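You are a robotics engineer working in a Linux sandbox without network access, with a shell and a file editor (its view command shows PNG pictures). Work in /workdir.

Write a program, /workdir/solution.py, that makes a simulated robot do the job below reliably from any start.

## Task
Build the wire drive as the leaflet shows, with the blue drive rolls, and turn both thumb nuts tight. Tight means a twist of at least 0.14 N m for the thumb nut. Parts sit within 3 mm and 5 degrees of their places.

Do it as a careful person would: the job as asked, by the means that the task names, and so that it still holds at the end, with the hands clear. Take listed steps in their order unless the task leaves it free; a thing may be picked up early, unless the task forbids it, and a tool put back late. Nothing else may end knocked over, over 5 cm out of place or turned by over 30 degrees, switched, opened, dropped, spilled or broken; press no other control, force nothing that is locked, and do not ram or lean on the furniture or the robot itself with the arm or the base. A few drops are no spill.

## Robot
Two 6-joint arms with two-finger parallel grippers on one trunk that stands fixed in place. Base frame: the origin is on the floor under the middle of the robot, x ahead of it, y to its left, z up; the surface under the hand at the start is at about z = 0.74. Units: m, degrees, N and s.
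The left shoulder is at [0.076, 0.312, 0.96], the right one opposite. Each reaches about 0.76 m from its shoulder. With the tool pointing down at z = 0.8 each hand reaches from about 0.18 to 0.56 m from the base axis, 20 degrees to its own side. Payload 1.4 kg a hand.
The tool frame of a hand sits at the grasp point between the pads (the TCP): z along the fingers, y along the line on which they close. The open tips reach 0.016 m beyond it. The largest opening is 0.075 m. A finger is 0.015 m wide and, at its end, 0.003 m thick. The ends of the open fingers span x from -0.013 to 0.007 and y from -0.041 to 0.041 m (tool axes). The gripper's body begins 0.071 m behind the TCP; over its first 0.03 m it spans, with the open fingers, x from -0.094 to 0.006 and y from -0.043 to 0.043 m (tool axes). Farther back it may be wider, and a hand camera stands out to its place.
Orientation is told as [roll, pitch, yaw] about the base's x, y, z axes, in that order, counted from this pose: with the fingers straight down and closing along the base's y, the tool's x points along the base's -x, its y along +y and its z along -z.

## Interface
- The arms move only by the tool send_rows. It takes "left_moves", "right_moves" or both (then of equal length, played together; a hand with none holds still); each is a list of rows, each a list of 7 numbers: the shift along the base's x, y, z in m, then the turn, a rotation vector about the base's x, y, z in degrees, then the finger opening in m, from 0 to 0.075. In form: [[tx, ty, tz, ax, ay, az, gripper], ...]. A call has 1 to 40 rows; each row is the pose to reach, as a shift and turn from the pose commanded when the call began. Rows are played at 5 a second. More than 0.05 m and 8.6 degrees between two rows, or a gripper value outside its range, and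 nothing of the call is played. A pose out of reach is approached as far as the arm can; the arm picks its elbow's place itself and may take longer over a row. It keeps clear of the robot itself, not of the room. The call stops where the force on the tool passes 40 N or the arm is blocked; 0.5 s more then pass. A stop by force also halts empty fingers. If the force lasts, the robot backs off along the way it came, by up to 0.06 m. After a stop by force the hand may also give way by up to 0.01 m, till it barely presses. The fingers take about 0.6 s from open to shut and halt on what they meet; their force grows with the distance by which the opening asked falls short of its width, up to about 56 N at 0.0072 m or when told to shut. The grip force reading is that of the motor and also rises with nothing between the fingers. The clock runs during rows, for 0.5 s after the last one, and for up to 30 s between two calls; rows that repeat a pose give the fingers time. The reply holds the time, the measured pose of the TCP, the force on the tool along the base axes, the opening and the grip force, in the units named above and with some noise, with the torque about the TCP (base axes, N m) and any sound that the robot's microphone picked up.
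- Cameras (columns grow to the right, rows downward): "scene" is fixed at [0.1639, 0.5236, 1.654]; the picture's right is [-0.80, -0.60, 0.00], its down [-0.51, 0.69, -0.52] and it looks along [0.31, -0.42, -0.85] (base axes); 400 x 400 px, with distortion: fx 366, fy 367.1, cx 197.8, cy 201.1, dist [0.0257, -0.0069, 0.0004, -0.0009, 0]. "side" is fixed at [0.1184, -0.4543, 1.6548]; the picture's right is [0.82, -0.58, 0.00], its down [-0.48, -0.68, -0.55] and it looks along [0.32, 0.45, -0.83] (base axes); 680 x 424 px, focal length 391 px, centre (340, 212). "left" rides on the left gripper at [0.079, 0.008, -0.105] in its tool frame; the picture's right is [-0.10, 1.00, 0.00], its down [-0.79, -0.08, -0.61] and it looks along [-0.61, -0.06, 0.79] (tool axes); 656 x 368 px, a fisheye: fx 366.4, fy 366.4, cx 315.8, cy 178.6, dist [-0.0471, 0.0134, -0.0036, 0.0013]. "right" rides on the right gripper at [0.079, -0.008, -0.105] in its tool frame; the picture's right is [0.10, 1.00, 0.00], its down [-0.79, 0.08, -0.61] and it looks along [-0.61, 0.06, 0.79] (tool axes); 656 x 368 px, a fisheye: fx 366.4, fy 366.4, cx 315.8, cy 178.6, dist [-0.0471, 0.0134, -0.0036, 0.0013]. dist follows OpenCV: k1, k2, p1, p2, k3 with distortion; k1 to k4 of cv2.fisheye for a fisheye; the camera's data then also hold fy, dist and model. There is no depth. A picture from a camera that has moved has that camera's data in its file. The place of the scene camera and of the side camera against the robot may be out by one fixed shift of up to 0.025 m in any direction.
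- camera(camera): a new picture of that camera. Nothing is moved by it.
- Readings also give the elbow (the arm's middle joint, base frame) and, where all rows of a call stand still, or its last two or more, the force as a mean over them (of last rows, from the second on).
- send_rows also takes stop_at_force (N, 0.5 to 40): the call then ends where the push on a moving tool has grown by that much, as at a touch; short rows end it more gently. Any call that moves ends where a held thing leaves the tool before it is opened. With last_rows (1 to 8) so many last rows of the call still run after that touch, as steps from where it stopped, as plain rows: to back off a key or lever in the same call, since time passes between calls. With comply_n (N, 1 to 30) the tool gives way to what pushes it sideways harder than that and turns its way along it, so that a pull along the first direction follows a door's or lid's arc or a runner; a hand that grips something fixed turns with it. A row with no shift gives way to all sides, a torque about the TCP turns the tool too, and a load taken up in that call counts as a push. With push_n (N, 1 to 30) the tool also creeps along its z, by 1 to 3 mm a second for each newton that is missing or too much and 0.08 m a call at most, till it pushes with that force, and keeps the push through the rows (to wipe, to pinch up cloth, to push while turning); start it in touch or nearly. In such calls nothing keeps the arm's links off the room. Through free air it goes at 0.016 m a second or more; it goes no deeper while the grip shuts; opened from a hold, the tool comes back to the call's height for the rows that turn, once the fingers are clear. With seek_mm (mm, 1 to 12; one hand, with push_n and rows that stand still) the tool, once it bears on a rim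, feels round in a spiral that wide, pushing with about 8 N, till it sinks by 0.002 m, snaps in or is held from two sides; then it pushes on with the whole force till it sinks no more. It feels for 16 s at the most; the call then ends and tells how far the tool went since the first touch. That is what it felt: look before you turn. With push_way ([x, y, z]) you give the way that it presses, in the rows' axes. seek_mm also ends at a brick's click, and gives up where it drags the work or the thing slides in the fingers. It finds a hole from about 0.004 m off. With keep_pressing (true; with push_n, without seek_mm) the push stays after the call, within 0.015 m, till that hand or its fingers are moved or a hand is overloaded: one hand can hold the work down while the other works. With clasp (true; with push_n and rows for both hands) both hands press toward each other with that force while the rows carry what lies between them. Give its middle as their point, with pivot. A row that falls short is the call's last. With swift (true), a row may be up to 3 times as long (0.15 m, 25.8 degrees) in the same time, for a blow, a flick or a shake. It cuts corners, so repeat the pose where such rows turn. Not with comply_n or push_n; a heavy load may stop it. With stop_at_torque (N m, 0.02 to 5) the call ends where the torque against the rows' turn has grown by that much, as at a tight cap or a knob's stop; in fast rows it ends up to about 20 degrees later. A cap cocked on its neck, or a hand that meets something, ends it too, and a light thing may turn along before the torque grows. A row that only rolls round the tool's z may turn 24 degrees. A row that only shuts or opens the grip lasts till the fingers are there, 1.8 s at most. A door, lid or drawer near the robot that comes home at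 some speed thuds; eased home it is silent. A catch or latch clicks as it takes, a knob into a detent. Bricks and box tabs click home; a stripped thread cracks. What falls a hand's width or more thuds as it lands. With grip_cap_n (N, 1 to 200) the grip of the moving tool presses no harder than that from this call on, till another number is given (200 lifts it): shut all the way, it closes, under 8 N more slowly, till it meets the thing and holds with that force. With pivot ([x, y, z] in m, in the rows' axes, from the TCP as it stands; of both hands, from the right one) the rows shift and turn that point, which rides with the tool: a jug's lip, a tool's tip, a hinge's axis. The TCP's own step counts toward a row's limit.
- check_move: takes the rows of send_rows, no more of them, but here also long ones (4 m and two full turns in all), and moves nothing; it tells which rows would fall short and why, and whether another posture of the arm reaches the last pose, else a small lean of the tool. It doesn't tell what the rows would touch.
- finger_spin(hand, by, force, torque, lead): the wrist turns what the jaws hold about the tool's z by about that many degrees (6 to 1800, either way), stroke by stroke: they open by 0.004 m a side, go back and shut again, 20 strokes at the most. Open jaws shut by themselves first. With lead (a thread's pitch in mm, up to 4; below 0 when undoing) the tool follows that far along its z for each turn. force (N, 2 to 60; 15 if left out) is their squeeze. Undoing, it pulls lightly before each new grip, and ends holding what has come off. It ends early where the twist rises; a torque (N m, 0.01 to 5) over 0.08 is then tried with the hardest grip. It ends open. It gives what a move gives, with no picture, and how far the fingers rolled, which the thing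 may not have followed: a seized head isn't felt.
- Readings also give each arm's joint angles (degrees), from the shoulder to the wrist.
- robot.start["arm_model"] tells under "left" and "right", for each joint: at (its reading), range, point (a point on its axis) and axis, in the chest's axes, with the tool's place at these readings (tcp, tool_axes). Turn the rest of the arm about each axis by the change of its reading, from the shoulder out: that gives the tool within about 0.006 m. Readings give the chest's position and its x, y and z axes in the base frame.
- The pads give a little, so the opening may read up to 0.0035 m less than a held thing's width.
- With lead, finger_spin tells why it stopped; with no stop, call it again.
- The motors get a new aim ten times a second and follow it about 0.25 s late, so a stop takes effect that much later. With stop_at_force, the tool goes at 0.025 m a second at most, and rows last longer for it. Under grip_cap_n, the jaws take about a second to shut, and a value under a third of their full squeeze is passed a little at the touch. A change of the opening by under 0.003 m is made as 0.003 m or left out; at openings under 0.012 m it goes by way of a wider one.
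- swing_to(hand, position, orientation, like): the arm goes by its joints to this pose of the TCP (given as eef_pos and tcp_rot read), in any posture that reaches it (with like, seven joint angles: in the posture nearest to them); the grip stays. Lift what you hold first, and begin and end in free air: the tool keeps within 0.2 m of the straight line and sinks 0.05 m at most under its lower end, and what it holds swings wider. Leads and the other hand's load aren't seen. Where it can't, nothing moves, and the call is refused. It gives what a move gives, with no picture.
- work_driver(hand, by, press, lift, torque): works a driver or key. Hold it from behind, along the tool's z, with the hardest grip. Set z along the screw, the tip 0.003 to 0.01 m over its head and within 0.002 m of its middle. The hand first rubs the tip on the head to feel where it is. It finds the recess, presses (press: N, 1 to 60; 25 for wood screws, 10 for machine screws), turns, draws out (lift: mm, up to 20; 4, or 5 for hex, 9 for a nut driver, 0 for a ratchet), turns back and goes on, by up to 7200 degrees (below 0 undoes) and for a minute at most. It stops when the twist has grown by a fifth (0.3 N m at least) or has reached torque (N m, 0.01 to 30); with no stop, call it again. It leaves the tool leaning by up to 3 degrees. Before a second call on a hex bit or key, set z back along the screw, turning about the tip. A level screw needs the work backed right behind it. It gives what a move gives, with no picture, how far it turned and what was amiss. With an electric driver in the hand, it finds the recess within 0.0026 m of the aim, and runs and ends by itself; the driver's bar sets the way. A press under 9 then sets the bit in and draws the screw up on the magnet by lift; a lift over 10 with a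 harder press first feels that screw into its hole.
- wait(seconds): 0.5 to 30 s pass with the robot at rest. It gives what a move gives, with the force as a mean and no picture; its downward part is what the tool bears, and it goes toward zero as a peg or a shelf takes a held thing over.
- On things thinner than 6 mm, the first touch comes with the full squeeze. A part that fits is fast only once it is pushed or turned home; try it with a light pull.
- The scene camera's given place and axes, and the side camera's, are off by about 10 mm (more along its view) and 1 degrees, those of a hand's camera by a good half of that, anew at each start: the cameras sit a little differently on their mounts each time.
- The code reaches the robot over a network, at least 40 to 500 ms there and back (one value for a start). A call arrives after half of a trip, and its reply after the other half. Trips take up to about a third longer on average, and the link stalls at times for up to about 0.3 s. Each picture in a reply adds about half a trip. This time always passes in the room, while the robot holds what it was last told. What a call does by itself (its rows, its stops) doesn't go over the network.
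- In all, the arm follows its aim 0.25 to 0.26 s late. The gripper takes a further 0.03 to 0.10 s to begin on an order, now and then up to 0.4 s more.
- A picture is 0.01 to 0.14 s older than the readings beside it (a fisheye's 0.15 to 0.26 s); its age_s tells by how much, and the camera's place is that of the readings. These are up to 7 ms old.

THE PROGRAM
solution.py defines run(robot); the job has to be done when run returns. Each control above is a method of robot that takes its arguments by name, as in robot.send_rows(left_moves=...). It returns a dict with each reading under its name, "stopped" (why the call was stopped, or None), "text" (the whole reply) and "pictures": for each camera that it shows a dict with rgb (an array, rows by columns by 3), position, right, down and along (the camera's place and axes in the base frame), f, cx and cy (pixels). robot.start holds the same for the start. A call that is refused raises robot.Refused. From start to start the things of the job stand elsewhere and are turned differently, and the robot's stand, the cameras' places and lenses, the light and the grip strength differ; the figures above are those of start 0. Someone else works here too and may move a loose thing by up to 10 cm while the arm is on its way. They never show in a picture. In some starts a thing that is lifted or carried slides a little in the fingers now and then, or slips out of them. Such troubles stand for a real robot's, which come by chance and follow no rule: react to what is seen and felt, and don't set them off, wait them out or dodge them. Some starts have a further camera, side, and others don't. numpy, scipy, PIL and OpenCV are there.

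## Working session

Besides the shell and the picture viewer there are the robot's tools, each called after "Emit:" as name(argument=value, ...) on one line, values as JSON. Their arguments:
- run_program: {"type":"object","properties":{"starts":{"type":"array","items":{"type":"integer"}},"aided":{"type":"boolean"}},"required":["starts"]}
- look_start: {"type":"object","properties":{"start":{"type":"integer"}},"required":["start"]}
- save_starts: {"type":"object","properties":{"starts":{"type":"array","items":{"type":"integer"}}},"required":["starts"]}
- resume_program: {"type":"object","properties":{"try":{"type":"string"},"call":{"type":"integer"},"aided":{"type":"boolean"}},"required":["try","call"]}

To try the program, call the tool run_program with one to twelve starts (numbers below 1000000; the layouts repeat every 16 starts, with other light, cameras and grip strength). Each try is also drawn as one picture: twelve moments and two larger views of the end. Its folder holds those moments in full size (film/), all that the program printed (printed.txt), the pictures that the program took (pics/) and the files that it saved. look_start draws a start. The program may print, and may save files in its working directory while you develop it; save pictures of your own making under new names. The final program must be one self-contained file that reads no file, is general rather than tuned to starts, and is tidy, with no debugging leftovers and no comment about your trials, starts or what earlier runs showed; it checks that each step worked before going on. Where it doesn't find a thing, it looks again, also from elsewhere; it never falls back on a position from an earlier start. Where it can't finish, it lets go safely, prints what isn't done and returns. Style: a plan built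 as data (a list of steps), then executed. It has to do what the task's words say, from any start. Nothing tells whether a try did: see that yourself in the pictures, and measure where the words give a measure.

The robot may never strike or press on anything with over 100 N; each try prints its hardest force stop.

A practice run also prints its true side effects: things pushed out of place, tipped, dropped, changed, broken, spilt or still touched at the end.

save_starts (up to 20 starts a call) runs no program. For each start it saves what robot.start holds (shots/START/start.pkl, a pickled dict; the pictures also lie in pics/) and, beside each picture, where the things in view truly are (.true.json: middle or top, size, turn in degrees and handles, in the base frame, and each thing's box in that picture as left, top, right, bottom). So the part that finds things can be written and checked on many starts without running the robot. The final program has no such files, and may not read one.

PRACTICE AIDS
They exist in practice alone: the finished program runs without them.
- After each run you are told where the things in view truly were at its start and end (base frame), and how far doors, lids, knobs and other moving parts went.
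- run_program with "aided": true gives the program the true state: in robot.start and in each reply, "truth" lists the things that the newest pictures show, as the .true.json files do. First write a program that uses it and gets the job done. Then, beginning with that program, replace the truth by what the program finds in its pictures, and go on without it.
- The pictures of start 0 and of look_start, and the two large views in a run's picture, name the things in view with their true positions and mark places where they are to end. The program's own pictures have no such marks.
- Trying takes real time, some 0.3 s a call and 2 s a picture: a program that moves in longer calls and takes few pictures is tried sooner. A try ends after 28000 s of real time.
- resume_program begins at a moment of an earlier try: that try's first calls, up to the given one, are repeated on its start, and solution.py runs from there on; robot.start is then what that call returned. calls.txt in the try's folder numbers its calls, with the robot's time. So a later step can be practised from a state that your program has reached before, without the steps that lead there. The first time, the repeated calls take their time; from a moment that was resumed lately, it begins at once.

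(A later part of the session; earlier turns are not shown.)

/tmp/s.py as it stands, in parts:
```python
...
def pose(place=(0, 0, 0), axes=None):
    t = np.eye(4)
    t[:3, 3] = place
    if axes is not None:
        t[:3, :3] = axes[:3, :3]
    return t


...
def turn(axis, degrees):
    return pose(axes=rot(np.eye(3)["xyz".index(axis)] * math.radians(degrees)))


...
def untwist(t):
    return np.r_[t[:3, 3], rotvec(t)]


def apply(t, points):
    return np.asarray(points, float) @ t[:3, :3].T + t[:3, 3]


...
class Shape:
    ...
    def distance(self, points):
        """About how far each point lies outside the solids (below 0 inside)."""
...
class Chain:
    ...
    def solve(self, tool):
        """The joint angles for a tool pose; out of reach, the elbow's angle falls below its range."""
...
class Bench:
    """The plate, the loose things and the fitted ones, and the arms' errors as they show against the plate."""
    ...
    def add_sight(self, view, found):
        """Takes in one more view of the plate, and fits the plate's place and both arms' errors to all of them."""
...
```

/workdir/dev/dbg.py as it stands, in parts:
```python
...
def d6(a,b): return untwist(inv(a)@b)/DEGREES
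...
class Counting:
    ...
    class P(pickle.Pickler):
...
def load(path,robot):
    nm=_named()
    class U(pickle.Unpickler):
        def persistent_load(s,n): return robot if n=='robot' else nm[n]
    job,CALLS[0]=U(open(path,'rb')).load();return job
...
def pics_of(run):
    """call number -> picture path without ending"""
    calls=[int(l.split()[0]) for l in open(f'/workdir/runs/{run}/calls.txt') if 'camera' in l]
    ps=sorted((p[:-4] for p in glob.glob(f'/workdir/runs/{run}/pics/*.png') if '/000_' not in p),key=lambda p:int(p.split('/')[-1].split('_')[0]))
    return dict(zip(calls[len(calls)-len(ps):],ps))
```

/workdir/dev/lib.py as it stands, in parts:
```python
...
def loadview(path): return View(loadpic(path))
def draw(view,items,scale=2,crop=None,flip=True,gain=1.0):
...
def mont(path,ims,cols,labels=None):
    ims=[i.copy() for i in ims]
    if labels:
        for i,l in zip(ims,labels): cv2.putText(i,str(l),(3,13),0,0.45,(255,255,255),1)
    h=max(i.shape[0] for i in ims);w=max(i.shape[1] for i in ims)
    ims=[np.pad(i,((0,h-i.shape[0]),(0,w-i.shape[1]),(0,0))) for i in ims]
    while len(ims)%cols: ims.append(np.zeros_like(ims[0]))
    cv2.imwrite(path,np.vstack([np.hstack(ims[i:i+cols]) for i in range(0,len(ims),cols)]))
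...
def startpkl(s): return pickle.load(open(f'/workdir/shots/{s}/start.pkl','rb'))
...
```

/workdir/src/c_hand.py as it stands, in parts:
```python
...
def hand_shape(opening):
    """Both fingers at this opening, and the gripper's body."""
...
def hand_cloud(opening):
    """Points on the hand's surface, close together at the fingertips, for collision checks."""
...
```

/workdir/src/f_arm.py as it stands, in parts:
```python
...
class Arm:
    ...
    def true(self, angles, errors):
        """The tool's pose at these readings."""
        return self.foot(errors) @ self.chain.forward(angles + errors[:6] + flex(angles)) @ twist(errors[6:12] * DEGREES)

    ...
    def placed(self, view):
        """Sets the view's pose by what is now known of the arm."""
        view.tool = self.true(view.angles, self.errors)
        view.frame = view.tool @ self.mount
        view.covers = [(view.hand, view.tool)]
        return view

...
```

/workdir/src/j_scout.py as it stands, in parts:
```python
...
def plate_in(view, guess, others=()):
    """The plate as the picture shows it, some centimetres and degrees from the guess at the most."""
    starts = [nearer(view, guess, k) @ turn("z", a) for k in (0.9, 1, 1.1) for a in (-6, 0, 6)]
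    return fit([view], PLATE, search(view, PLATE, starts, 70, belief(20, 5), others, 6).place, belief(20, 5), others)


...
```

```bash
cd /workdir; python3 - <<'E'
import json,glob
for f in sorted(glob.glob('shots/12/pics/*scene.true.json')):
    d=json.load(open(f))
    for t in (d if isinstance(d,list) else d.get('things',d)):
        print(t)
E
cat dev/t_way.py dev/t_r1.py; cat dev/lib.py
```

```text
{'name': 'small gear', 'centre': [0.579, 0.155, 0.749], 'size': [0.025, 0.025, 0.018], 'yaw': -74.0, 'tilt': 0, 'foot_top_z': [0.74, 0.758], 'box': [163, 279, 175, 291]}
{'name': 'large gear', 'centre': [0.403, 0.287, 0.75], 'size': [0.04, 0.04, 0.02], 'yaw': -81.0, 'tilt': 0, 'foot_top_z': [0.74, 0.76], 'box': [250, 299, 269, 317]}
{'name': 'drive roll', 'centre': [0.41, -0.045, 0.746], 'size': [0.04, 0.04, 0.012], 'yaw': -58.0, 'tilt': 0, 'foot_top_z': [0.74, 0.752], 'box': [195, 195, 211, 209]}
{'name': 'left-hand pressure arm', 'centre': [0.691, 0.259, 0.761], 'size': [0.076, 0.056, 0.042], 'yaw': -84.0, 'tilt': 0, 'foot_top_z': [0.74, 0.782], 'box': [119, 325, 147, 362]}
{'name': 'tensioner', 'centre': [0.502, -0.091, 0.752], 'size': [0.023, 0.075, 0.024], 'yaw': -93.0, 'tilt': 0, 'foot_top_z': [0.74, 0.764], 'box': [150, 190, 178, 205]}
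{'name': 'large gear', 'centre': [0.45, 0.368, 0.75], 'size': [0.04, 0.04, 0.02], 'yaw': -69.0, 'tilt': 0, 'foot_top_z': [0.74, 0.76], 'box': [246, 337, 266, 357]}
{'name': 'drive roll', 'centre': [0.54, -0.303, 0.746], 'size': [0.04, 0.04, 0.012], 'yaw': -57.0, 'tilt': 0, 'foot_top_z': [0.74, 0.752], 'box': [121, 141, 135, 154]}
{'name': 'right-hand pressure arm', 'centre': [0.599, 0.256, 0.761], 'size': [0.076, 0.056, 0.042], 'yaw': -69.0, 'tilt': 0, 'foot_top_z': [0.74, 0.782], 'box': [156, 314, 190, 345]}
{'name': 'tensioner', 'centre': [0.614, -0.121, 0.752], 'size': [0.023, 0.075, 0.024], 'yaw': -83.0, 'tilt': 0, 'foot_top_z': [0.74, 0.764], 'box': [106, 192, 135, 211]}
{'name': 'middle wire guide', 'centre': [0.484, 0.174, 0.757], 'size': [0.024, 0.014, 0.034], 'yaw': -119.0, 'tilt': 0, 'foot_top_z': [0.74, 0.774], 'box': [205, 268, 212, 285]}
{'name': 'inlet guide', 'centre': [0.489, 0.296, 0.757], 'size': [0.043, 0.016, 0.034], 'yaw': -119.0, 'tilt': 0, 'foot_top_z': [0.74, 0.774], 'box': [223, 313, 231, 332]}
{'name': 'thumb nut', 'centre': [0.603, -0.255, 0.747], 'size': [0.026, 0.026, 0.015], 'yaw': -55.0, 'tilt': 0, 'foot_top_z': [0.74, 0.755], 'box': [105, 160, 116, 171]}
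{'name': 'thumb nut', 'centre': [0.516, -0.219, 0.747], 'size': [0.026, 0.026, 0.015], 'yaw': -106.0, 'tilt': 0, 'foot_top_z': [0.74, 0.755], 'box': [140, 161, 150, 172]}
{'name': 'drive roll', 'centre': [0.463, -0.215, 0.746], 'size': [0.04, 0.04, 0.012], 'yaw': -90.0, 'tilt': 0, 'foot_top_z': [0.74, 0.752], 'box': [156, 155, 171, 169]}
{'name': 'drive roll', 'centre': [0.538, -0.14, 0.746], 'size': [0.04, 0.04, 0.012], 'yaw': -90.0, 'tilt': 0, 'foot_top_z': [0.74, 0.752], 'box': [139, 182, 154, 196]}
from t_plan import *
def leaflet_of(s):
    for k in (s%16,s%16+32):
        for f in glob.glob(f'/workdir/shots/{k}/pics/*.true.json'):
            for t in json.load(open(f))['things']:
                if t['name']=='leaflet':
                    T=pose(np.array(t['centre'])*1000,turn('z',t['yaw']))@shift(0,-96+7,0);T[2,3]=740;return T
def things_of(s):
    out={}
    for k in (s%16,s%16+32):
        for t in truth_of(k): out.setdefault(tuple(t.place[:2,3].round()),t)
    P=plate_of(s)
    for t in out.values():
        if t.kind in(BLUE_ROLL,YELLOW_ROLL): t.kind=YELLOW_ROLL if min(norm(apply(P,(x,y,-50))-t.place[:3,3]) for x,y in ((265,-40),(190,35)))<3 else BLUE_ROLL
    return list(out.values())
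def bench_of(s):
    d=startpkl(s);B=Bench([Arm(None,n,d) for n in ('left','right')]);B.plate=plate_of(s);B.loose=things_of(s);B.leaflet=leaflet_of(s)
    B.bare=apply(B.plate,[(x,y,TABLE) for x in range(-280,281,40) for y in range(-160,161,40)]);return B
if __name__=='__main__':
  for s in map(int,sys.argv[1:]):
    B=bench_of(s);t0=time.time();out=[]
    for st in PLAN:
        if st.action=='tighten': continue
        k=st.kind;o=''
        for relay in (True,False):
            w=best_way(B,[t for t in B.loose if t.kind is k],B.plate@st.seat@turn('z',st.swing),relay)
            if w is None: o+='NONE';break
            o+='%s%d:%.0f>%.0f(%.1f) '%(w.arm.side[0],w.grip.tilt,w.arm.angles(w.thing.place@w.grip.tool)[2],w.arm.angles(w.end@w.grip.tool)[2],w.cost)
            if w.final: B.loose.remove(w.thing);break
            w.thing.place=w.end
        B.fitted[st.label]=Thing(k,st.seat);out.append(''.join(x[0] for x in st.label.split()).upper()+' '+o)
    print(s,'%.0fs'%(time.time()-t0),'| '.join(out))
from dbg import *
L.LOG=lambda *a:None
J=load('/workdir/runs/045_start103/ck_11.pkl',None);B=J.bench
th=[t for t in B.loose if t.kind is RIGHT_ARM][0]
th.place=pose((669.55,193.6,739.3),turn('z',-78.38))@shift(2.9,2.4,0.6)
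arm=B.arms[0];g=Grip(RIGHT_ARM,90,40,33.5)
tool=th.place@g.tool
print(arm.angles(tool),tool[:3,3])
arm.command=arm.read=arm.chain.forward(arm.angles(tool));arm.lead=np.zeros(6);arm.opening=23
arm.load=Load(th,g,inv(tool)@th.place);B.loose.remove(th);J.arm=arm
st=PLAN[12];goal=J.tool_for(B.plate@st.seat@turn('z',st.swing),st.entry+16)
cloud=np.vstack([hand_cloud(23),apply(arm.load.held,RIGHT_ARM.shape.skin[::3])])
for c in B.route(arm,goal,cloud): print('corner',c[:3,3],apply(c,cloud)[:,2].min(),arm.angles(c))
def follow(tools,shakes=(),opening=None):
    for t in tools: print(t[:3,3].round(),arm.angles(t).round(),round(B.room(apply(t,cloud),None,40),1),round(apply(t,cloud)[:,2].min()))
arm.follow=follow
B.move(arm,goal)
cam=np.array([(79 + x, y, -105 + z) for x in np.linspace(-16,16,5) for y in np.linspace(-24,24,7) for z in np.linspace(-16,16,5)])
print('camera',apply(inv(B.plate)@tool,(79,0,-105)),B.room(apply(tool,cam),None,60))
for n,t in B.fitted.items(): print(n,t.kind.shape.distance(apply(inv(B.plate@t.place)@tool,cam)).min().round(1),t.kind.shape.distance(apply(inv(B.plate@t.place)@tool,hand_cloud(38))).min().round(1))
import glob,os,json,sys,pickle,time
_src=sorted(glob.glob('/workdir/src/*.py'))
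for _f in _src: exec(compile(open(_f).read(),_f,'exec'))
np.set_printoptions(precision=2,suppress=True,linewidth=170)
def loadpic(path):
    p=json.load(open(path+'.json'));p['rgb']=cv2.imread(path+'.png')[:,:,::-1].copy();return p
def loadview(path): return View(loadpic(path))
def draw(view,items,scale=2,crop=None,flip=True,gain=1.0):
    im=cv2.resize(np.clip(view.rgb[:,:,::-1]*float(gain),0,255).astype('uint8'),None,fx=scale,fy=scale,interpolation=cv2.INTER_CUBIC)
    cols=[(0,255,255),(255,0,255),(255,255,0),(0,0,255),(0,255,0)];allp=[]
    for i,(s,T) in enumerate(items):
        _,px,_,_=outline(view,s,T,[x for j,x in enumerate(items) if j!=i]);allp.append(px)
        for u,v in (px+0.5)*scale-0.5: 
            im[int(round(v)),int(round(u))]=cols[i%5]
            if scale>2: im[int(round(v)):int(round(v))+2,int(round(u)):int(round(u))+2]=cols[i%5]
    if crop:
        c=view.project(apply(items[0][1],items[0][0].centre))*scale;w,h=crop[0]*scale,crop[1]*scale
        im=cv2.getRectSubPix(im,(int(w),int(h)),(float(round(c[0]))+0.5,float(round(c[1]))+0.5))
    return im[::-1,::-1].copy() if flip and view.fisheye else im
def mont(path,ims,cols,labels=None):
    ims=[i.copy() for i in ims]
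    if labels:
        for i,l in zip(ims,labels): cv2.putText(i,str(l),(3,13),0,0.45,(255,255,255),1)
    h=max(i.shape[0] for i in ims);w=max(i.shape[1] for i in ims)
    ims=[np.pad(i,((0,h-i.shape[0]),(0,w-i.shape[1]),(0,0))) for i in ims]
    while len(ims)%cols: ims.append(np.zeros_like(ims[0]))
    cv2.imwrite(path,np.vstack([np.hstack(ims[i:i+cols]) for i in range(0,len(ims),cols)]))
def calibrate(make,P,free,obs,sigmas=(1.5,1,1,0.8,0.8),prior=None,poseprior=None):
    """obs: list of [view,place,others]; each has its own 6-dof pose. Fits the free dimension parameters."""
    P=dict(P);P0=dict(P)
    for sigma in sigmas:
        cache={};n=len(free)
        def shapes(v):
            a=getattr(v,'arg',())
            if a not in cache: cache[a]=make(P,*a),[make({**P,k:P[k]+1e-3},*a) for k in free]
            return cache[a]
        H=np.eye(n)/9.0;g=-np.array([P[k]-P0[k] for k in free])/9.0;keep=[]
        for k,w in (prior or {}).items(): i=free.index(k);H[i,i]+=w;g[i]-=w*(P[k]-P0[k])
        for o in obs:
            vs,T,others=o[:3];vs=vs if isinstance(vs,list) else [vs]
            A=np.zeros((6+n,6+n));b=np.zeros(6+n)
            for v in vs:
                S,Sd=shapes(v);pts,px,nr,sc=outline(v,S,T,others)
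                if len(pts)<4: continue
                C=inv(v.frame)@T;eye=inv(C)[:3,3];allp,_=S.edges(eye)
                d={tuple(p):i for i,p in enumerate(allp)};idx=[d[tuple(p)] for p in pts]
                off,w=v.candidates(px,nr,math.ceil(2.5*sigma));w=w*np.exp(-off**2/2/sigma**2);tot=w.sum(1);miss=(w*off).sum(1)/(tot+1e-9)
                tr=tot/(tot+0.15)*np.minimum(sc*S.step,5)/(12*sigma**2);seen=apply(C,pts)
                sl=np.stack([((v.pixels(seen+0.01*C[:3,k])-px)*nr).sum(1) for k in range(3)],1)*100
                cols=[]
                for s in Sd:
                    e=s.edges(eye)[0]
                    cols.append(((e[idx]-pts)*sl).sum(1)*1e3 if len(e)==len(allp) else np.zeros(len(pts)))
                J=np.hstack([sl,cross(pts,sl),np.array(cols).T]);A+=(J.T*tr)@J;b+=J.T@(tr*miss)
            A[:6,:6]+=belief(20,10) if poseprior is None else poseprior
            if len(o)>3: b[:6]-=poseprior@untwist(inv(o[3])@T)
            K=np.linalg.solve(A[:6,:6],np.c_[A[:6,6:],b[:6]]);H+=A[6:,6:]-A[6:,:6]@K[:,:n];g+=b[6:]-A[6:,:6]@K[:,n];keep.append(K)
        d=np.linalg.solve(H,g)
        for k,x in zip(free,d): P[k]+=x
        for o,K in zip(obs,keep): o[1]=o[1]@twist(K[:,n]-K[:,:n]@d)
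    print(', '.join(f'{k}={P[k]:.2f}({s:.2f})' for k,s in zip(free,np.sqrt(np.diag(inv(H))))))
    return P
def rpy(e): return turn('z',e[2])@turn('y',e[1])@turn('x',e[0])@DOWN
def toolpose(o,n): return pose(np.array(o[n+'_eef_pos'])*1000,rpy(o[n+'_tcp_rot']))
def startpkl(s): return pickle.load(open(f'/workdir/shots/{s}/start.pkl','rb'))
def mount_old(pic,tool,opening=75.0):
    """true camera pose in the tool frame"""
    v=View(pic);v.frame=inv(tool)@v.given;S=hand_shape(opening);best=None
    for dz in (-14,-7,0,7,14):
        T=pose(v.frame[:3,2]*dz)
        for sc,a,b in best_slides(v,S,T,(),50,2):
            f=fit([v],S,pose(T[:3,3]+(v.rays(b)-v.rays(a))*110),belief(7,0.35),expected=np.eye(4),sigmas=(4,3,2,1.4,1,0.8))
            if best is None or f.score>best.score: best=f
    return v.frame,inv(best.place)@v.frame,best.score
```

View /workdir/runs/046_start108/film/09_199s.png

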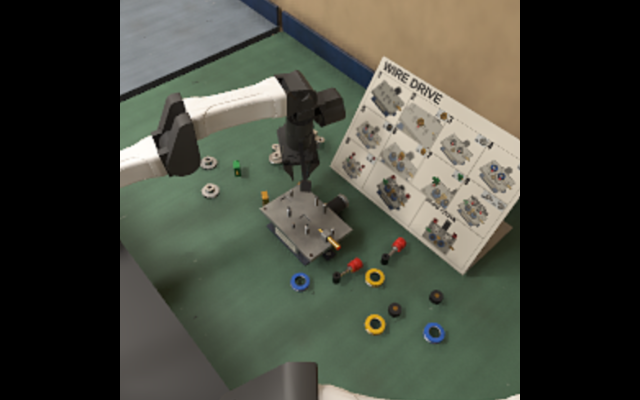

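View /workdir/runs/046_start108/s084_spot.jpg

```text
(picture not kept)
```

```bash
cd /workdir; cat runs/046_start108/printed.txt | head -60; python3 - <<'E'
import json,glob
for s in (12,44):
  for f in sorted(glob.glob(f'shots/{s}/pics/*.true.json')):
    d=json.load(open(f))
    for t in d['things']:
        if t['name'] in ('leaflet',) or 'plate' in t['name'] or 'drive' in t['name'] and 'roll' not in t['name']: print(s,f[-20:],t)
E
```

```text
(no output)
```

```bash
cd /workdir; sed -n 80,120p dev/dbg.py; cat src/d_view.py | sed -n 1,203p
```

```text
    """call number -> picture path without ending"""
    calls=[int(l.split()[0]) for l in open(f'/workdir/runs/{run}/calls.txt') if 'camera' in l]
    ps=sorted((p[:-4] for p in glob.glob(f'/workdir/runs/{run}/pics/*.png') if '/000_' not in p),key=lambda p:int(p.split('/')[-1].split('_')[0]))
    return dict(zip(calls[len(calls)-len(ps):],ps))


# ---------------------------------------------------------------- pictures and fitting shapes to them

class View:
    """One picture with its lens; frame is the camera's pose in the base frame."""

    def __init__(self, picture):
        self.rgb = np.asarray(picture["rgb"])[:, :, :3]
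        self.size = np.array(self.rgb.shape[1::-1])
        self.focal = np.array([picture["f"], picture.get("fy") or picture["f"]], float)
        self.middle = np.array([picture["cx"], picture["cy"]], float) - 0.5
        self.fisheye = picture.get("model") == "fisheye"
        given = picture.get("dist")
        self.dist = np.zeros(5) if given is None else np.asarray(given, float)
        u, _, v = np.linalg.svd(np.array([picture[k] for k in ("right", "down", "along")], float).T)
        self.given = pose(np.asarray(picture["position"], float) * 1000, u @ v)
        self.frame = self.given
        self.covers = []

    def pixels(self, points):
        """Pixels of points given in the camera's own frame."""
        d = self.dist
        if self.fisheye:
            r = np.hypot(points[..., 0], points[..., 1]) + 1e-9
            t = np.arctan2(r, points[..., 2])
            s = t * t
            flat = points[..., :2] * (t * (1 + s * (d[0] + s * (d[1] + s * (d[2] + s * d[3])))) / r)[..., None]
        else:
            flat = points[..., :2] / np.maximum(points[..., 2:], 1e-6)
            s = np.minimum((flat ** 2).sum(-1, keepdims=True), 2.0)
            flat = flat * (1 + s * (d[0] + s * (d[1] + s * d[4])))
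        return flat * self.focal + self.middle

    def project(self, points):
        return self.pixels(apply(inv(self.frame), points))

    def rays(self, pixels):
        """Directions in the base frame."""
        d = self.dist
        flat = (np.asarray(pixels, float) - self.middle) / self.focal
        bent = norm(flat, axis=-1, keepdims=True) + 1e-9
        t = bent
        for _ in range(6):
            s = t * t
            t = bent / (1 + s * (d[0] + s * (d[1] + s * (d[2] + s * d[3] if self.fisheye else d[4]))))
        t = t if self.fisheye else np.arctan(t)
        return np.concatenate([flat / bent * np.sin(t), np.cos(t)], -1) @ self.frame[:3, :3].T

    def on_level(self, pixels, z):
        way = self.rays(pixels)
        return self.frame[:3, 3] + way * (z - self.frame[2, 3]) / np.minimum(way[..., 2:], -1e-3)

    def inside(self, pixels, margin=2):
        return np.all((pixels >= margin) & (pixels <= self.size - 1 - margin), axis=-1)

    @property
    @functools.lru_cache(maxsize=5)
    def tensor(self):
        """Squared colour gradients (xx, xy, yy) at twice the picture's size, in units of a faint edge."""
        colour = self.rgb.astype(np.float32) * np.float32(110 / np.clip(np.median(self.rgb[..., 1]), 50, 160))
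        colour = cv2.transform(colour, np.float32([[0.4, 0.4, 0.2], [0.6, -0.6, 0], [0.3, 0.3, -0.6]]))
        colour = cv2.GaussianBlur(cv2.resize(colour, None, fx=2, fy=2, interpolation=cv2.INTER_CUBIC), (0, 0), 1.0)
        gx, gy = (cv2.Scharr(colour, cv2.CV_32F, *order, scale=1 / 16) for order in ((1, 0), (0, 1)))
        add = np.ones((1, 3), np.float32)
        tensor = cv2.merge([cv2.transform(a * b, add) for a, b in ((gx, gx), (gx, gy), (gy, gy))])
        grain = math.sqrt(np.percentile(tensor[::7, ::7, 0] + tensor[::7, ::7, 2], 35))
        tensor /= np.float32((2.0 + 1.5 * grain) ** 2)
        return tensor

    def strength(self, pixels, normals):
        """Gradient across the normals, and how purely it runs that way; pixels is (n, m, 2)."""
        t = cv2.remap(self.tensor, (pixels * 2 + 0.5).astype(np.float32), None, cv2.INTER_LINEAR)
        x, y = normals[:, :1], normals[:, 1:]
        across = np.maximum(t[..., 0] * x * x + 2 * t[..., 1] * x * y + t[..., 2] * y * y, 0)
        return np.sqrt(across), across / (t[..., 0] + t[..., 2] + 1e-6)

    def candidates(self, pixels, normals, reach):
        """Offsets along the normals of the edges within reach, and their weights."""
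        offsets = np.arange(-reach - 0.5, reach + 0.6, 0.5)
        s, pure = self.strength(pixels[:, None] + offsets[None, :, None] * normals[:, None], normals)
        a, b, c = s[:, :-2], s[:, 1:-1], s[:, 2:]
        peak = (b > a) & (b >= c)
        fine = 0.25 * (c - a) / np.maximum(2 * b - a - c, 1e-6)
        return offsets[1:-1] + np.where(peak, fine, 0), peak * pure[:, 1:-1] ** 5 * b * b / (1 + b * b)

    @property
    @functools.lru_cache(maxsize=8)
    def maps(self):
        """Thinned and blurred edges for each of eight directions, at half size."""
        t = cv2.resize(self.tensor, tuple(map(int, self.size)), interpolation=cv2.INTER_AREA)
        total, maps = t[..., 0] + t[..., 2] + 1e-6, []
        for a in np.arange(8) * math.pi / 8:
            x, y = math.cos(a), math.sin(a)
            across = t[..., 0] * x * x + 2 * t[..., 1] * x * y + t[..., 2] * y * y
            pure = (across / total) ** 2
            edge = cv2.dilate(pure ** 2 * pure * across / (3 + across), np.ones((2, 2), np.uint8), anchor=(0, 0))[::2, ::2]
            maps.append(cv2.GaussianBlur(edge, (0, 0), 0.9) - 0.7 * cv2.GaussianBlur(edge, (0, 0), 4))
        return np.array(maps)


def outline(view, shape, place, others=()):
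    """The shape's visible edge points: in its own frame, their pixels, the normals there, and pixels per mm."""
    to_camera = inv(view.frame) @ place
    eye = inv(to_camera)[:3, 3]
    points, tangents = shape.edges(eye)
    seen = apply(to_camera, points)
    keep = (seen[:, 2] > 5) & view.inside(view.pixels(seen), 3)
    points, tangents = points[keep], tangents[keep]
    keep = ~shape.hides(eye, points)
    for group, grow in ((others, 0.4), (view.covers, 1.2)):
        for other, where in group:
            if keep.any():
                change = inv(where) @ place
                keep[keep] = ~other.hides(apply(change, eye), apply(change, points[keep]), grow)
    points, tangents = points[keep], tangents[keep]
    seen = apply(to_camera, points)
    pixels = view.pixels(seen)
    way = view.pixels(seen + 0.1 * tangents @ to_camera[:3, :3].T) - pixels
    length = norm(way, axis=1) + 1e-9
    return points, pixels, np.c_[-way[:, 1], way[:, 0]] / length[:, None], length * 10


def evidence(view, shape, place, others, sigma):
    """Normal equations for a small move of the shape in its own frame; its matched and its whole edge length."""
    points, pixels, normals, scale = outline(view, shape, place, others)
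    if len(points) < 4:
        return np.zeros((6, 6)), np.zeros(6), 0.0, 0.0
    offsets, weights = view.candidates(pixels, normals, math.ceil(2.5 * sigma))
    weights = weights * np.exp(-offsets ** 2 / (2 * sigma ** 2))
    total = weights.sum(1)
    miss = (weights * offsets).sum(1) / (total + 1e-9)
    length = np.minimum(scale * shape.step, 5.0)
    trust = total / (total + 0.15) * length / (12 * sigma ** 2)
    to_camera = inv(view.frame) @ place
    seen = apply(to_camera, points)
    slope = np.stack([((view.pixels(seen + 0.01 * to_camera[:3, k]) - pixels) * normals).sum(1) for k in range(3)], 1) * 100
    rows = np.hstack([slope, cross(points, slope)])
    return (rows.T * trust) @ rows, rows.T @ (trust * miss), (weights.max(1) * length).sum(), length.sum()


class Fit:
    def __init__(self, place, score, length, information):
        self.place, self.score, self.length, self.information = place, score, length, information
        self.gain = (score - 0.2) * length


def belief(shifts, turns, place=np.eye(4)):
    """Information for standard deviations along (mm) and about (degrees) the axes in which a shape has this place."""
    change = np.kron(np.eye(2), place[:3, :3])
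    return change.T @ np.diag(np.r_[np.broadcast_to(shifts, 3), np.radians(np.broadcast_to(turns, 3))] ** -2.0) @ change


def fit(views, shape, start, prior, others=(), expected=None, sigmas=(3, 2, 1.4, 1, 0.8, 0.8)):
    """Moves the shape from start until its edges lie on those of the pictures."""
    place, expected = start, start if expected is None else expected
    for sigma in sigmas:
        for _ in range(2):
            left, right, matched, length = map(sum, zip(*(evidence(v, shape, place, others, sigma) for v in views)))
            step = np.linalg.solve(left + prior, right - prior @ untwist(inv(expected) @ place))
            place = place @ twist(step)
            if step @ left @ step < 0.05:
                break
    return Fit(place, matched / max(length, 1e-6), length, left)


def best_slides(view, shape, place, others, reach, count=3):
    """The slides of the shape's picture, within reach pixels, at which its edges match best."""
    _, pixels, normals, scale = outline(view, shape, place, others)
    if len(pixels) < 8:
        return []
    pick = slice(None, None, max(1, len(pixels) // 300))
    pixels, normals, scale = pixels[pick], normals[pick], np.minimum(scale[pick] * shape.step, 5.0)
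    r = int(reach / 2) + 1
    maps = np.pad(view.maps, ((0, 0), (r, r + 1), (r, r + 1)))
    way = np.round(np.arctan2(normals[:, 1], normals[:, 0]) * 8 / math.pi).astype(int) % 8
    total = np.zeros((2 * r + 1, 2 * r + 1), np.float32)
    for k, (u, v), weight in zip(way, np.round((pixels - 0.5) / 2).astype(int), scale / scale.sum()):
        total += maps[k, v:v + 2 * r + 1, u:u + 2 * r + 1] * np.float32(weight)
    rows, columns = np.nonzero(total >= cv2.dilate(total, np.ones((5, 5), np.uint8)))
    order = np.argsort(-total[rows, columns])[:count]
    middle = pixels.mean(0)
    return [(total[rows[i], columns[i]], middle, middle + 2.0 * np.array([columns[i] - r, rows[i] - r])) for i in order]


def swung(view, place, old, new):
    """The place turned about the camera so that what showed at pixel old shows at pixel new."""
    about = pose(view.frame[:3, 3])
    return about @ pose(axes=rot(cross(view.rays(old), view.rays(new)))) @ inv(about) @ place


def search(view, shape, guesses, reach, prior, others=(), count=3, sigmas=(4, 3, 2, 1.4, 1, 0.8)):
    """The best fit of the shape within reach pixels of any of the guesses."""
    starts = [(score, swung(view, guess, old, new)) for guess in guesses
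              for score, old, new in best_slides(view, shape, guess, others, reach, 2)]
    fits = [fit([view], shape, start, prior, others, sigmas=sigmas)
            for _, start in sorted(starts, key=lambda s: -s[0])[:count]]
    return max(fits, key=lambda f: f.gain, default=Fit(guesses[0], 0.0, 0.0, np.zeros((6, 6))))


def nearer(view, place, share):
    eye = view.frame[:3, 3]
    return pose(eye + share * (place[:3, 3] - eye), place)
```

```bash
cd /workdir; cat src/e_chain.py; cat > dev/t_108.py <<'E'
from dbg import *
L.LOG=lambda *a:None
run='046_start108';P=pics_of(run)
d=startpkl(12)
import types
base=f'/workdir/runs/{run}/pics/'
B=Bench([Arm(None,n,d) for n in ('left','right')])
arm=B.arms[0]
print({k:v.split('/')[-1] for k,v in P.items()})
print(open(base+'000_left.json').read())
E
cd dev; python3 t_108.py; cat ../runs/046_start108/calls.txt | head -12; ls ../runs/046_start108/
```

```text
# ---------------------------------------------------------------- an arm's joints

JOINTS = [0, 1, 3, 4, 5, 6]


class Chain:
    """The six joints of one arm: a swivel, three parallel hinges, and two wrist axes that meet."""

    def __init__(self, start, side):
        model = start["arm_model"][side]
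        chest = pose(np.array(start["chest position"]) * 1000, np.array(start["chest axes"]).T)
        self.rest = np.array(model["at"], float)[JOINTS]
        self.range = np.array(model["range"], float)[JOINTS]
        self.points = apply(chest, np.array(model["point"])[JOINTS] * 1000)
        self.axes = np.array([unit(chest[:3, :3] @ a) for a in np.array(model["axis"])[JOINTS]])
        u, _, v = np.linalg.svd(np.array(model["tool_axes"]).T)
        self.tool = chest @ pose(np.array(model["tcp"]) * 1000, u @ v)
        along = np.linalg.lstsq(np.c_[self.axes[5], -self.axes[4]], self.points[4] - self.points[5], rcond=None)[0]
        wrist = self.points[5] + along[0] * self.axes[5]
        self.wrist = apply(inv(self.tool), wrist)
        self.base = self.points[0] * (1, 1, 0)
        out = cross(self.axes[1], np.array([0, 0, 1.0]))
        joints = [complex(p[2], (p - self.base) @ out) for p in (*self.points[1:4], wrist)]
        self.shoulder, self.links = joints[0], np.abs(np.diff(joints))
        self.zero = 0.0
        self.signs = np.array([np.sign(self.axes[0, 2]), 1, 1, 1, 1, 1])
        for k in (4, 5):
            change = self.solve(self.forward(self.rest + np.eye(6)[k])) - self.solve(self.tool)
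            self.signs[k] = np.sign(change[k])
        self.zero = self.rest - self.solve(self.tool)

    def frames(self, q):
        """How each link has moved from its rest, and the joints' points and axes."""
        moved, points, axes = np.eye(4), [], []
        for point, axis, change in zip(self.points, self.axes, np.radians(q - self.rest)):
            points.append(apply(moved, point))
            axes.append(moved[:3, :3] @ axis)
            r = rot(axis * change)
            moved = moved @ pose(point - r @ point, r)
        return moved, np.array(points), np.array(axes)

    def forward(self, q):
        return self.frames(q)[0] @ self.tool

    def solve(self, tool):
        """The joint angles for a tool pose; out of reach, the elbow's angle falls below its range."""
        wrist = apply(tool, self.wrist) - self.base
        swivel = math.atan2(wrist[1], wrist[0])
        out, side = np.array([math.cos(swivel), math.sin(swivel), 0]), np.array([-math.sin(swivel), math.cos(swivel), 0])
        z = tool[:3, 2]
        last = complex(z[2], z @ out)
        span = complex(wrist[2], wrist @ out) - self.links[2] * last / abs(last) - self.shoulder
        a, b = self.links[:2]
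        cosine = (abs(span) ** 2 - a * a - b * b) / (2 * a * b)
        bend = math.acos(max(cosine, -1.0)) if cosine < 1 else -math.sqrt(2 * (cosine - 1))
        upper = np.angle(span) - math.atan2(b * math.sin(bend), a + b * math.cos(bend))
        hinge = unit(cross(side, z))
        roll = math.atan2(tool[:3, 1] @ hinge, tool[:3, 0] @ hinge)
        angles = np.degrees([swivel, upper, bend, np.angle(last) - upper - bend, math.asin(z @ side), roll])
        middle = self.range.mean(1)
        return middle + wrap(self.signs * angles + self.zero - middle)
{5: '006_left', 9: '011_left', 13: '016_left', 17: '021_left', 21: '026_left', 25: '031_left', 29: '036_left', 33: '041_left', 37: '046_left', 41: '051_left', 46: '058_right', 50: '063_right', 54: '068_right', 58: '073_right', 62: '078_right', 66: '083_right', 70: '088_right', 74: '093_right', 78: '097_right', 84: '104_left', 91: '113_left', 96: '119_left', 100: '123_left', 104: '128_left'}
{"position": [0.1787, 0.4742, 1.0934], "right": [0.0976, 0.9953, 0.0034], "down": [0.7957, -0.0801, 0.6005], "along": [0.5979, -0.0558, -0.7997], "f": 366.4, "cx": 315.8, "cy": 178.6, "fy": 366.4, "dist": [-0.0471, 0.0134, -0.0036, 0.0013], "model": "fisheye", "age_s": 0.201}
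1 5.0 s send_rows
2 6.2 s wait
3 7.7 s wait
4 8.8 s wait
5 9.0 s camera
6 13.4 s send_rows
7 14.6 s wait
8 16.0 s wait
9 16.2 s camera
10 21.5 s send_rows
11 22.7 s wait
12 24.1 s wait
calls.txt
film
film.png
out.txt
pics
printed.txt
s084_spot.jpg
s091_spot.jpg
s104_spot.jpg
solution.py
```

Emit:
save_starts(starts=[108])

```text
shots/108: start.pkl, pics/000_scene.true.json, pics/000_right.true.json, pics/000_left.true.json, pics/000_side.true.json
```

```bash
cd /workdir; cat > dev/t_108.py <<'E'
from dbg import *
L.LOG=lambda *a:None
run='046_start108';P=pics_of(run)
d=startpkl(108)
B=Bench([Arm(None,n,d) for n in ('left','right')])
GM={a.side:inv(a.read)@a.lens.given for a in B.arms}
def view_of(k,opening=75):
    v=loadview(P[k]);arm=B.arms['right' in P[k].split('/')[-1]]
    v.arm,v.angles,v.hand=arm,arm.chain.solve(v.given@inv(GM[arm.side])),hand_shape(opening)
    return arm.placed(v)
B.plate=pose((517,40,823.6),turn('z',-85.5))
v=view_of(5);f=plate_in(v,B.plate);B.add_sight(v,f)
for k in (9,13,17,21,25,46,50,54,58,62):
    v=view_of(k);f=plate_in(v,B.plate);B.add_sight(v,f);print(k,v.angles,f.score)
print(B.plate[:3,3],B.arms[0].errors,B.arms[1].errors)
for k,o in ((29,75),(33,75),(37,75),(41,75),(84,32),(91,32),(96,75),(100,75),(104,32)):
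    v=view_of(k,o);f=plate_in(v,B.plate)
    tool=inv(f.place)@v.tool
    print(k,v.angles,'%.2f %.0f'%(f.score,f.length),'tool in plate est',(inv(B.plate)@v.tool)[:3,3],'seen',tool[:3,3],'rot',d6(inv(B.plate)@v.tool,tool)[3:],'dist est %.1f seen %.1f'%(PLATE.distance(apply(inv(B.plate)@v.tool,hand_cloud(o))).min(),PLATE.distance(apply(tool,hand_cloud(o))).min()))
    cv2.imwrite('/workdir/v/p%d.jpg'%k,draw(v,[(PLATE,f.place),(PLATE,B.plate)],1))
mont('/workdir/v/a.png',[cv2.imread('/workdir/v/p%d.jpg'%k) for k in (84,91,96,104)],2)
E
cd dev; python3 t_108.py; python3 - <<'E'
import json
d=json.load(open('/workdir/shots/108/pics/000_scene.true.json'))
for t in d['things']:
    print(t['name'],t.get('centre'),t.get('yaw'))
E
```

```text
9 [28.41 28.1  75.76 58.7  88.74 -0.29] 0.5645131624968449
13 [ 12.11  48.36  56.93  68.83  59.75 -86.33] 0.607644284648327
17 [  4.84  22.29 103.02  34.02  54.71 -59.45] 0.5994560164601695
21 [ 28.69  -2.03 134.87   3.43  88.96   5.44] 0.6071602471147447
25 [ 52.76  20.11 104.55  32.95 123.18  69.33] 0.5869417257656343
46 [39.61 27.42 82.62 49.38 89.61  0.17] 0.5855297723555196
50 [ 17.68  51.15  53.79  68.27  52.07 -83.84] 0.6357403893068698
54 [ 38.44  12.95 118.88   9.86  87.58  -4.77] 0.5645248462687554
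58 [ 59.2   31.49  86.77  40.91 122.02  55.01] 0.5905499407176024
62 [ 46.54  64.11  26.91  78.78 107.84  60.97] 0.5863176148834985
[485.71  51.84 790.82] [ 0.02 -0.7   0.62  6.31  0.37 -5.05 -3.96 -0.82 -3.75 -0.16  0.05  0.11 10.36  2.04 -9.91  0.01 -0.55] [  0.33  -0.41   0.77   0.61   0.33   4.02   0.3    0.92  -3.39   0.35   0.3    0.04 -10.36  -2.04  -3.9   -0.1   -1.06]
29 [-11.73  36.32  57.62  70.87  90.31   5.73] 0.69 486 tool in plate est [-336.13   -6.52  177.96] seen [-331.99   -9.98  180.34] rot [ 0.1  -0.12 -0.17] dist est 197.9 seen 196.5
33 [-19.95   1.03 112.09  61.12  89.95  76.57] 0.00 0 tool in plate est [-302.21 -162.3   148.84] seen [-263.3  -174.26  124.25] rot [-0.01  0.02 -6.  ] dist est 195.9 seen 162.2
37 [-15.61   1.88 111.15  61.58  89.68 -65.82] 0.55 787 tool in plate est [-354.99 -178.93  149.31] seen [-348.33 -179.52  142.83] rot [-0.08 -0.83 -0.57] dist est 181.4 seen 175.8
41 [-23.66   8.8  109.96  62.37  89.82   4.75] 0.73 631 tool in plate est [-342.29 -204.61  128.03] seen [-336.78 -205.32  128.72] rot [ 0.59 -0.2  -0.07] dist est 196.6 seen 192.1
84 [15.11 69.45 38.96 60.57 93.71 36.  ] 0.62 1331 tool in plate est [-110.19   66.93   -6.6 ] seen [-113.44   53.33   -6.53] rot [ 0.18  0.02 -0.18] dist est 3.7 seen 1.2
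91 [ 17.46  69.39  35.4   66.68 104.87  82.09] 0.70 987 tool in plate est [-99.57  80.64   7.86] seen [-101.7    65.52    6.69] rot [ 0.11  0.11 -0.07] dist est 12.7 seen 13.7
96 [12.5  34.99 58.88 71.99 89.78  6.25] 0.55 1871 tool in plate est [-159.7   -16.04  181.95] seen [-157.92  -19.21  181.82] rot [ 0.1  -0.24  0.04] dist est 154.8 seen 155.0
100 [ 21.29  -0.82 111.46  64.11  89.4  -64.31] 0.67 782 tool in plate est [-193.57 -174.5   159.81] seen [-193.48 -172.18  159.47] rot [ 0.28 -0.18 -0.32] dist est 141.3 seen 140.8
104 [15.54 68.7  38.78 62.9  93.55 35.13] 0.62 1564 tool in plate est [-108.47   59.11    1.21] seen [-111.07   45.04    0.76] rot [ 0.08  0.01 -0.04] dist est -1.2 seen 0.8
small gear [0.579, 0.155, 0.749] -74.0
large gear [0.403, 0.287, 0.75] -81.0
drive roll [0.41, -0.045, 0.746] -58.0
left-hand pressure arm [0.691, 0.259, 0.761] -84.0
tensioner [0.502, -0.091, 0.752] -93.0
large gear [0.45, 0.368, 0.75] -69.0
drive roll [0.54, -0.303, 0.746] -57.0
right-hand pressure arm [0.599, 0.256, 0.761] -69.0
tensioner [0.614, -0.121, 0.752] -83.0
middle wire guide [0.484, 0.174, 0.757] -119.0
inlet guide [0.489, 0.296, 0.757] -119.0
thumb nut [0.603, -0.255, 0.747] -55.0
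thumb nut [0.516, -0.219, 0.747] -106.0
drive roll [0.463, -0.215, 0.746] -90.0
```

View /workdir/v/a.png

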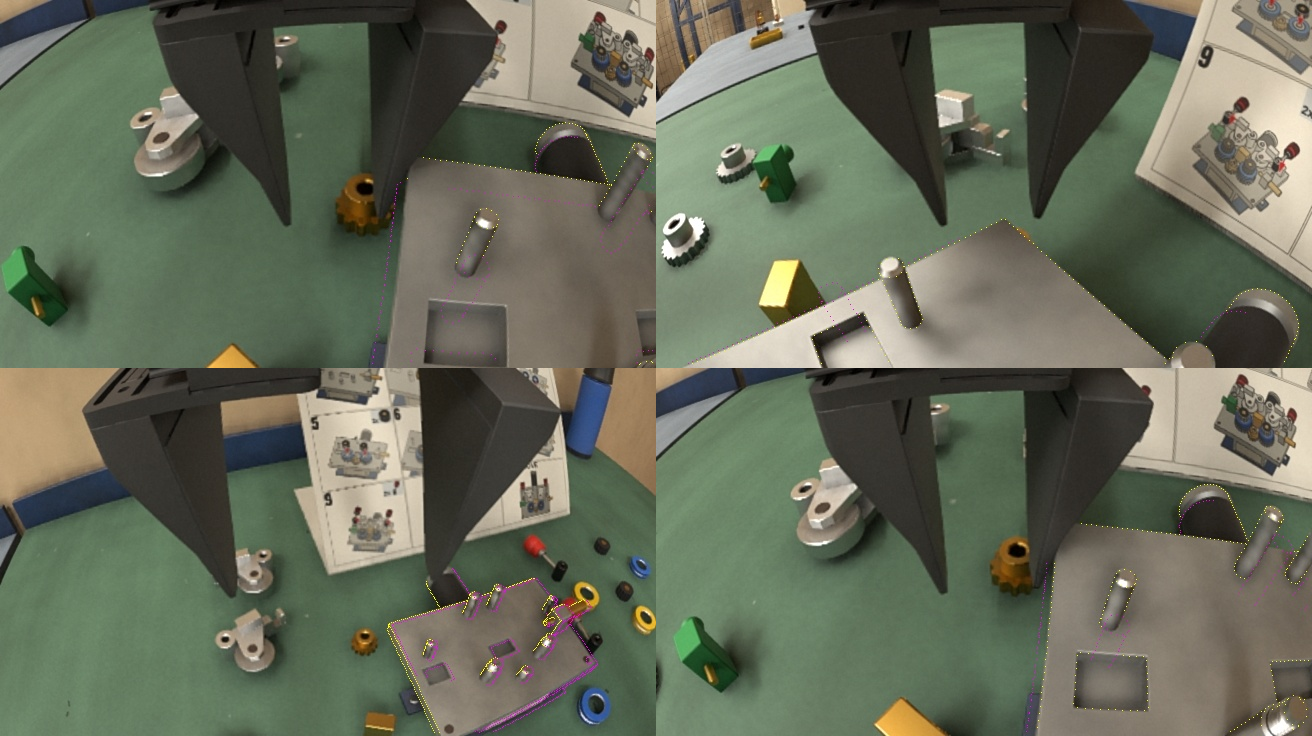

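```bash
cd /workdir; cat >> dev/t_108.py <<'E'
def res():
    for m,ang,s,w in B.sights:
        r=untwist(s@inv(m.true(ang,m.errors))@B.plate)
        print(m.side,ang.round(),r/DEGREES,'chi2 %.1f'%(r@w@r),'sd',np.sqrt(np.diag(inv(w)))/DEGREES)
res()
for k,o in ((91,32),(96,75),(100,75),(29,75),(37,75),(41,75),(84,32)):
    v=view_of(k,o);f=plate_in(v,B.plate);B.add_sight(v,f)
    print(k,B.plate[:3,3],B.arms[0].errors)
res()
E
cd dev; python3 t_108.py | tail -40
```

```text
91 [ 17.46  69.39  35.4   66.68 104.87  82.09] 0.70 987 tool in plate est [-99.57  80.64   7.86] seen [-101.7    65.52    6.69] rot [ 0.11  0.11 -0.07] dist est 12.7 seen 13.7
96 [12.5  34.99 58.88 71.99 89.78  6.25] 0.55 1871 tool in plate est [-159.7   -16.04  181.95] seen [-157.92  -19.21  181.82] rot [ 0.1  -0.24  0.04] dist est 154.8 seen 155.0
100 [ 21.29  -0.82 111.46  64.11  89.4  -64.31] 0.67 782 tool in plate est [-193.57 -174.5   159.81] seen [-193.48 -172.18  159.47] rot [ 0.28 -0.18 -0.32] dist est 141.3 seen 140.8
104 [15.54 68.7  38.78 62.9  93.55 35.13] 0.62 1564 tool in plate est [-108.47   59.11    1.21] seen [-111.07   45.04    0.76] rot [ 0.08  0.01 -0.04] dist est -1.2 seen 0.8
left [ 27.  -5. 108.  59.  90.  -1.] [ 0.26  0.54  0.25 -0.34 -0.09  0.11] chi2 5.0 sd [0.71 1.02 1.1  0.37 0.37 0.3 ]
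left [28. 28. 76. 59. 89. -0.] [-1.54  0.4   1.62  0.12  0.05  0.19] chi2 32.2 sd [0.37 0.4  0.57 0.27 0.29 0.18]
left [ 12.  48.  57.  69.  60. -86.] [-0.06 -0.75  0.43  0.3   0.   -0.03] chi2 10.2 sd [0.46 0.32 0.4  0.19 0.17 0.15]
left [  5.  22. 103.  34.  55. -59.] [ 1.13 -0.05 -0.65  0.06  0.07 -0.17] chi2 6.4 sd [0.62 0.34 0.42 0.2  0.18 0.17]
left [ 29.  -2. 135.   3.  89.   5.] [-0.26  0.05 -0.51 -0.1  -0.08  0.01] chi2 3.4 sd [0.43 0.59 0.44 0.21 0.19 0.22]
left [ 53.  20. 105.  33. 123.  69.] [ 0.61  0.11 -0.79 -0.4   0.03  0.01] chi2 12.5 sd [0.34 0.56 0.4  0.2  0.18 0.25]
right [40. 27. 83. 49. 90.  0.] [ 0.81  1.49 -0.16  0.06  0.16 -0.17] chi2 25.6 sd [0.41 0.48 0.55 0.25 0.23 0.2 ]
right [ 18.  51.  54.  68.  52. -84.] [ 0.23 -1.01  0.52  0.16 -0.04  0.08] chi2 13.2 sd [0.57 0.33 0.42 0.19 0.17 0.16]
right [ 38.  13. 119.  10.  88.  -5.] [ 0.16  0.51 -0.02  0.05 -0.04 -0.02] chi2 2.1 sd [0.47 0.54 0.44 0.21 0.17 0.2 ]
right [ 59.  31.  87.  41. 122.  55.] [ 0.07  0.95 -0.98 -0.25 -0.09 -0.05] chi2 7.5 sd [0.34 0.64 0.44 0.21 0.22 0.3 ]
right [ 47.  64.  27.  79. 108.  61.] [-1.2  -0.76  0.06  0.08  0.14  0.2 ] chi2 19.8 sd [0.32 0.38 0.39 0.19 0.2  0.17]
91 [490.76  53.24 790.72] [-0.37  0.13 -0.24  6.65  0.9  -6.37 -3.47  4.42 -3.63  0.26 -0.04 -0.05  8.01 -2.41 -8.82 -0.53 -0.51]
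96 [489.06  53.07 790.69] [-0.25  0.06  0.12  6.43  0.72 -5.94 -3.57  3.42 -3.9   0.33 -0.07 -0.02  8.88 -1.28 -8.68 -0.27 -0.7 ]
100 [487.48  52.74 790.45] [-0.03  0.16  0.27  6.23  0.59 -5.26 -2.39  2.36 -2.55  0.28  0.03  0.    9.1   0.6  -6.98 -0.11 -0.94]
29 [486.06  53.11 790.52] [ 0.    0.45  0.28  6.38  0.49 -5.07 -1.77  1.77 -3.19  0.35  0.04  0.02 10.1   0.73 -7.52 -0.08 -1.38]
37 [486.01  53.06 790.58] [ 0.03  0.49  0.17  6.48  0.46 -5.   -1.83  1.79 -3.31  0.33  0.01  0.02 10.05  0.9  -8.04 -0.06 -1.41]
41 [485.81  53.08 790.44] [-0.01  0.66  0.29  6.32  0.43 -5.07 -1.52  1.62 -3.12  0.34  0.06  0.03 10.37  0.74 -6.92 -0.1  -1.5 ]
84 [487.75  52.84 789.97] [-0.    1.2   0.13  5.97  0.44 -5.15 -0.81  3.73 -1.76  0.62 -0.02 -0.05  8.79  0.57 -3.13  0.08 -1.57]
left [ 27.  -5. 108.  59.  90.  -1.] [ 0.89  2.83 -2.6  -0.08 -0.02  0.01] chi2 14.1 sd [0.71 1.02 1.1  0.37 0.37 0.3 ]
left [28. 28. 76. 59. 89. -0.] [-0.04  2.78  1.13  0.38  0.1   0.08] chi2 89.7 sd [0.37 0.4  0.57 0.27 0.29 0.18]
left [ 12.  48.  57.  69.  60. -86.] [-0.81 -1.31  1.52  1.01 -0.45  0.11] chi2 78.1 sd [0.46 0.32 0.4  0.19 0.17 0.15]
left [  5.  22. 103.  34.  55. -59.] [ 1.15  0.07 -1.32  0.7   0.1   0.05] chi2 21.7 sd [0.62 0.34 0.42 0.2  0.18 0.17]
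left [ 29.  -2. 135.   3.  89.   5.] [ 0.73  1.86 -2.24  0.04 -0.11  0.2 ] chi2 30.5 sd [0.43 0.59 0.44 0.21 0.19 0.22]
left [ 53.  20. 105.  33. 123.  69.] [ 0.83  3.86 -1.78 -1.08 -0.33  0.22] chi2 133.2 sd [0.34 0.56 0.4  0.2  0.18 0.25]
right [40. 27. 83. 49. 90.  0.] [ 0.78  1.48 -0.17  0.06  0.17 -0.18] chi2 25.1 sd [0.41 0.48 0.55 0.25 0.23 0.2 ]
right [ 18.  51.  54.  68.  52. -84.] [ 0.22 -1.    0.52  0.18 -0.03  0.07] chi2 13.1 sd [0.57 0.33 0.42 0.19 0.17 0.16]
right [ 38.  13. 119.  10.  88.  -5.] [ 0.15  0.51 -0.05  0.06 -0.05 -0.04] chi2 2.0 sd [0.47 0.54 0.44 0.21 0.17 0.2 ]
right [ 59.  31.  87.  41. 122.  55.] [ 0.06  0.97 -0.98 -0.25 -0.11 -0.06] chi2 7.6 sd [0.34 0.64 0.44 0.21 0.22 0.3 ]
right [ 47.  64.  27.  79. 108.  61.] [-1.16 -0.75  0.08  0.08  0.15  0.19] chi2 18.8 sd [0.32 0.38 0.39 0.19 0.2  0.17]
left [ 17.  69.  35.  67. 105.  82.] [-3.16 -5.81  1.   -0.66 -0.3   0.  ] chi2 472.0 sd [0.34 0.32 0.39 0.17 0.18 0.15]
left [12. 35. 59. 72. 90.  6.] [ 3.04  1.34 -2.03  0.31  0.27 -0.2 ] chi2 56.5 sd [0.5  0.41 0.76 0.36 0.32 0.2 ]
left [ 21.  -1. 111.  64.  89. -64.] [ 0.73  1.38 -1.14  0.45 -0.63  0.07] chi2 5.1 sd [1.75 1.59 2.35 0.65 0.54 0.37]
left [-12.  36.  58.  71.  90.   6.] [ 4.35  3.22 -3.38 -0.03  0.72  0.03] chi2 23.3 sd [3.61 2.35 4.24 0.98 0.78 0.63]
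left [-16.   2. 111.  62.  90. -66.] [ 8.32  5.09 -6.56  1.11  0.06  0.35] chi2 10.8 sd [2.95 1.72 2.25 0.57 0.65 0.58]
left [-24.   9. 110.  62.  90.   5.] [ 6.1   6.31 -6.15  0.03  0.51 -0.18] chi2 14.6 sd [2.33 2.64 2.69 0.6  0.73 0.5 ]
left [15. 69. 39. 61. 94. 36.] [-0.8  -5.22  0.4  -0.25  0.11 -0.01] chi2 255.0 sd [0.31 0.33 0.39 0.19 0.18 0.14]
```

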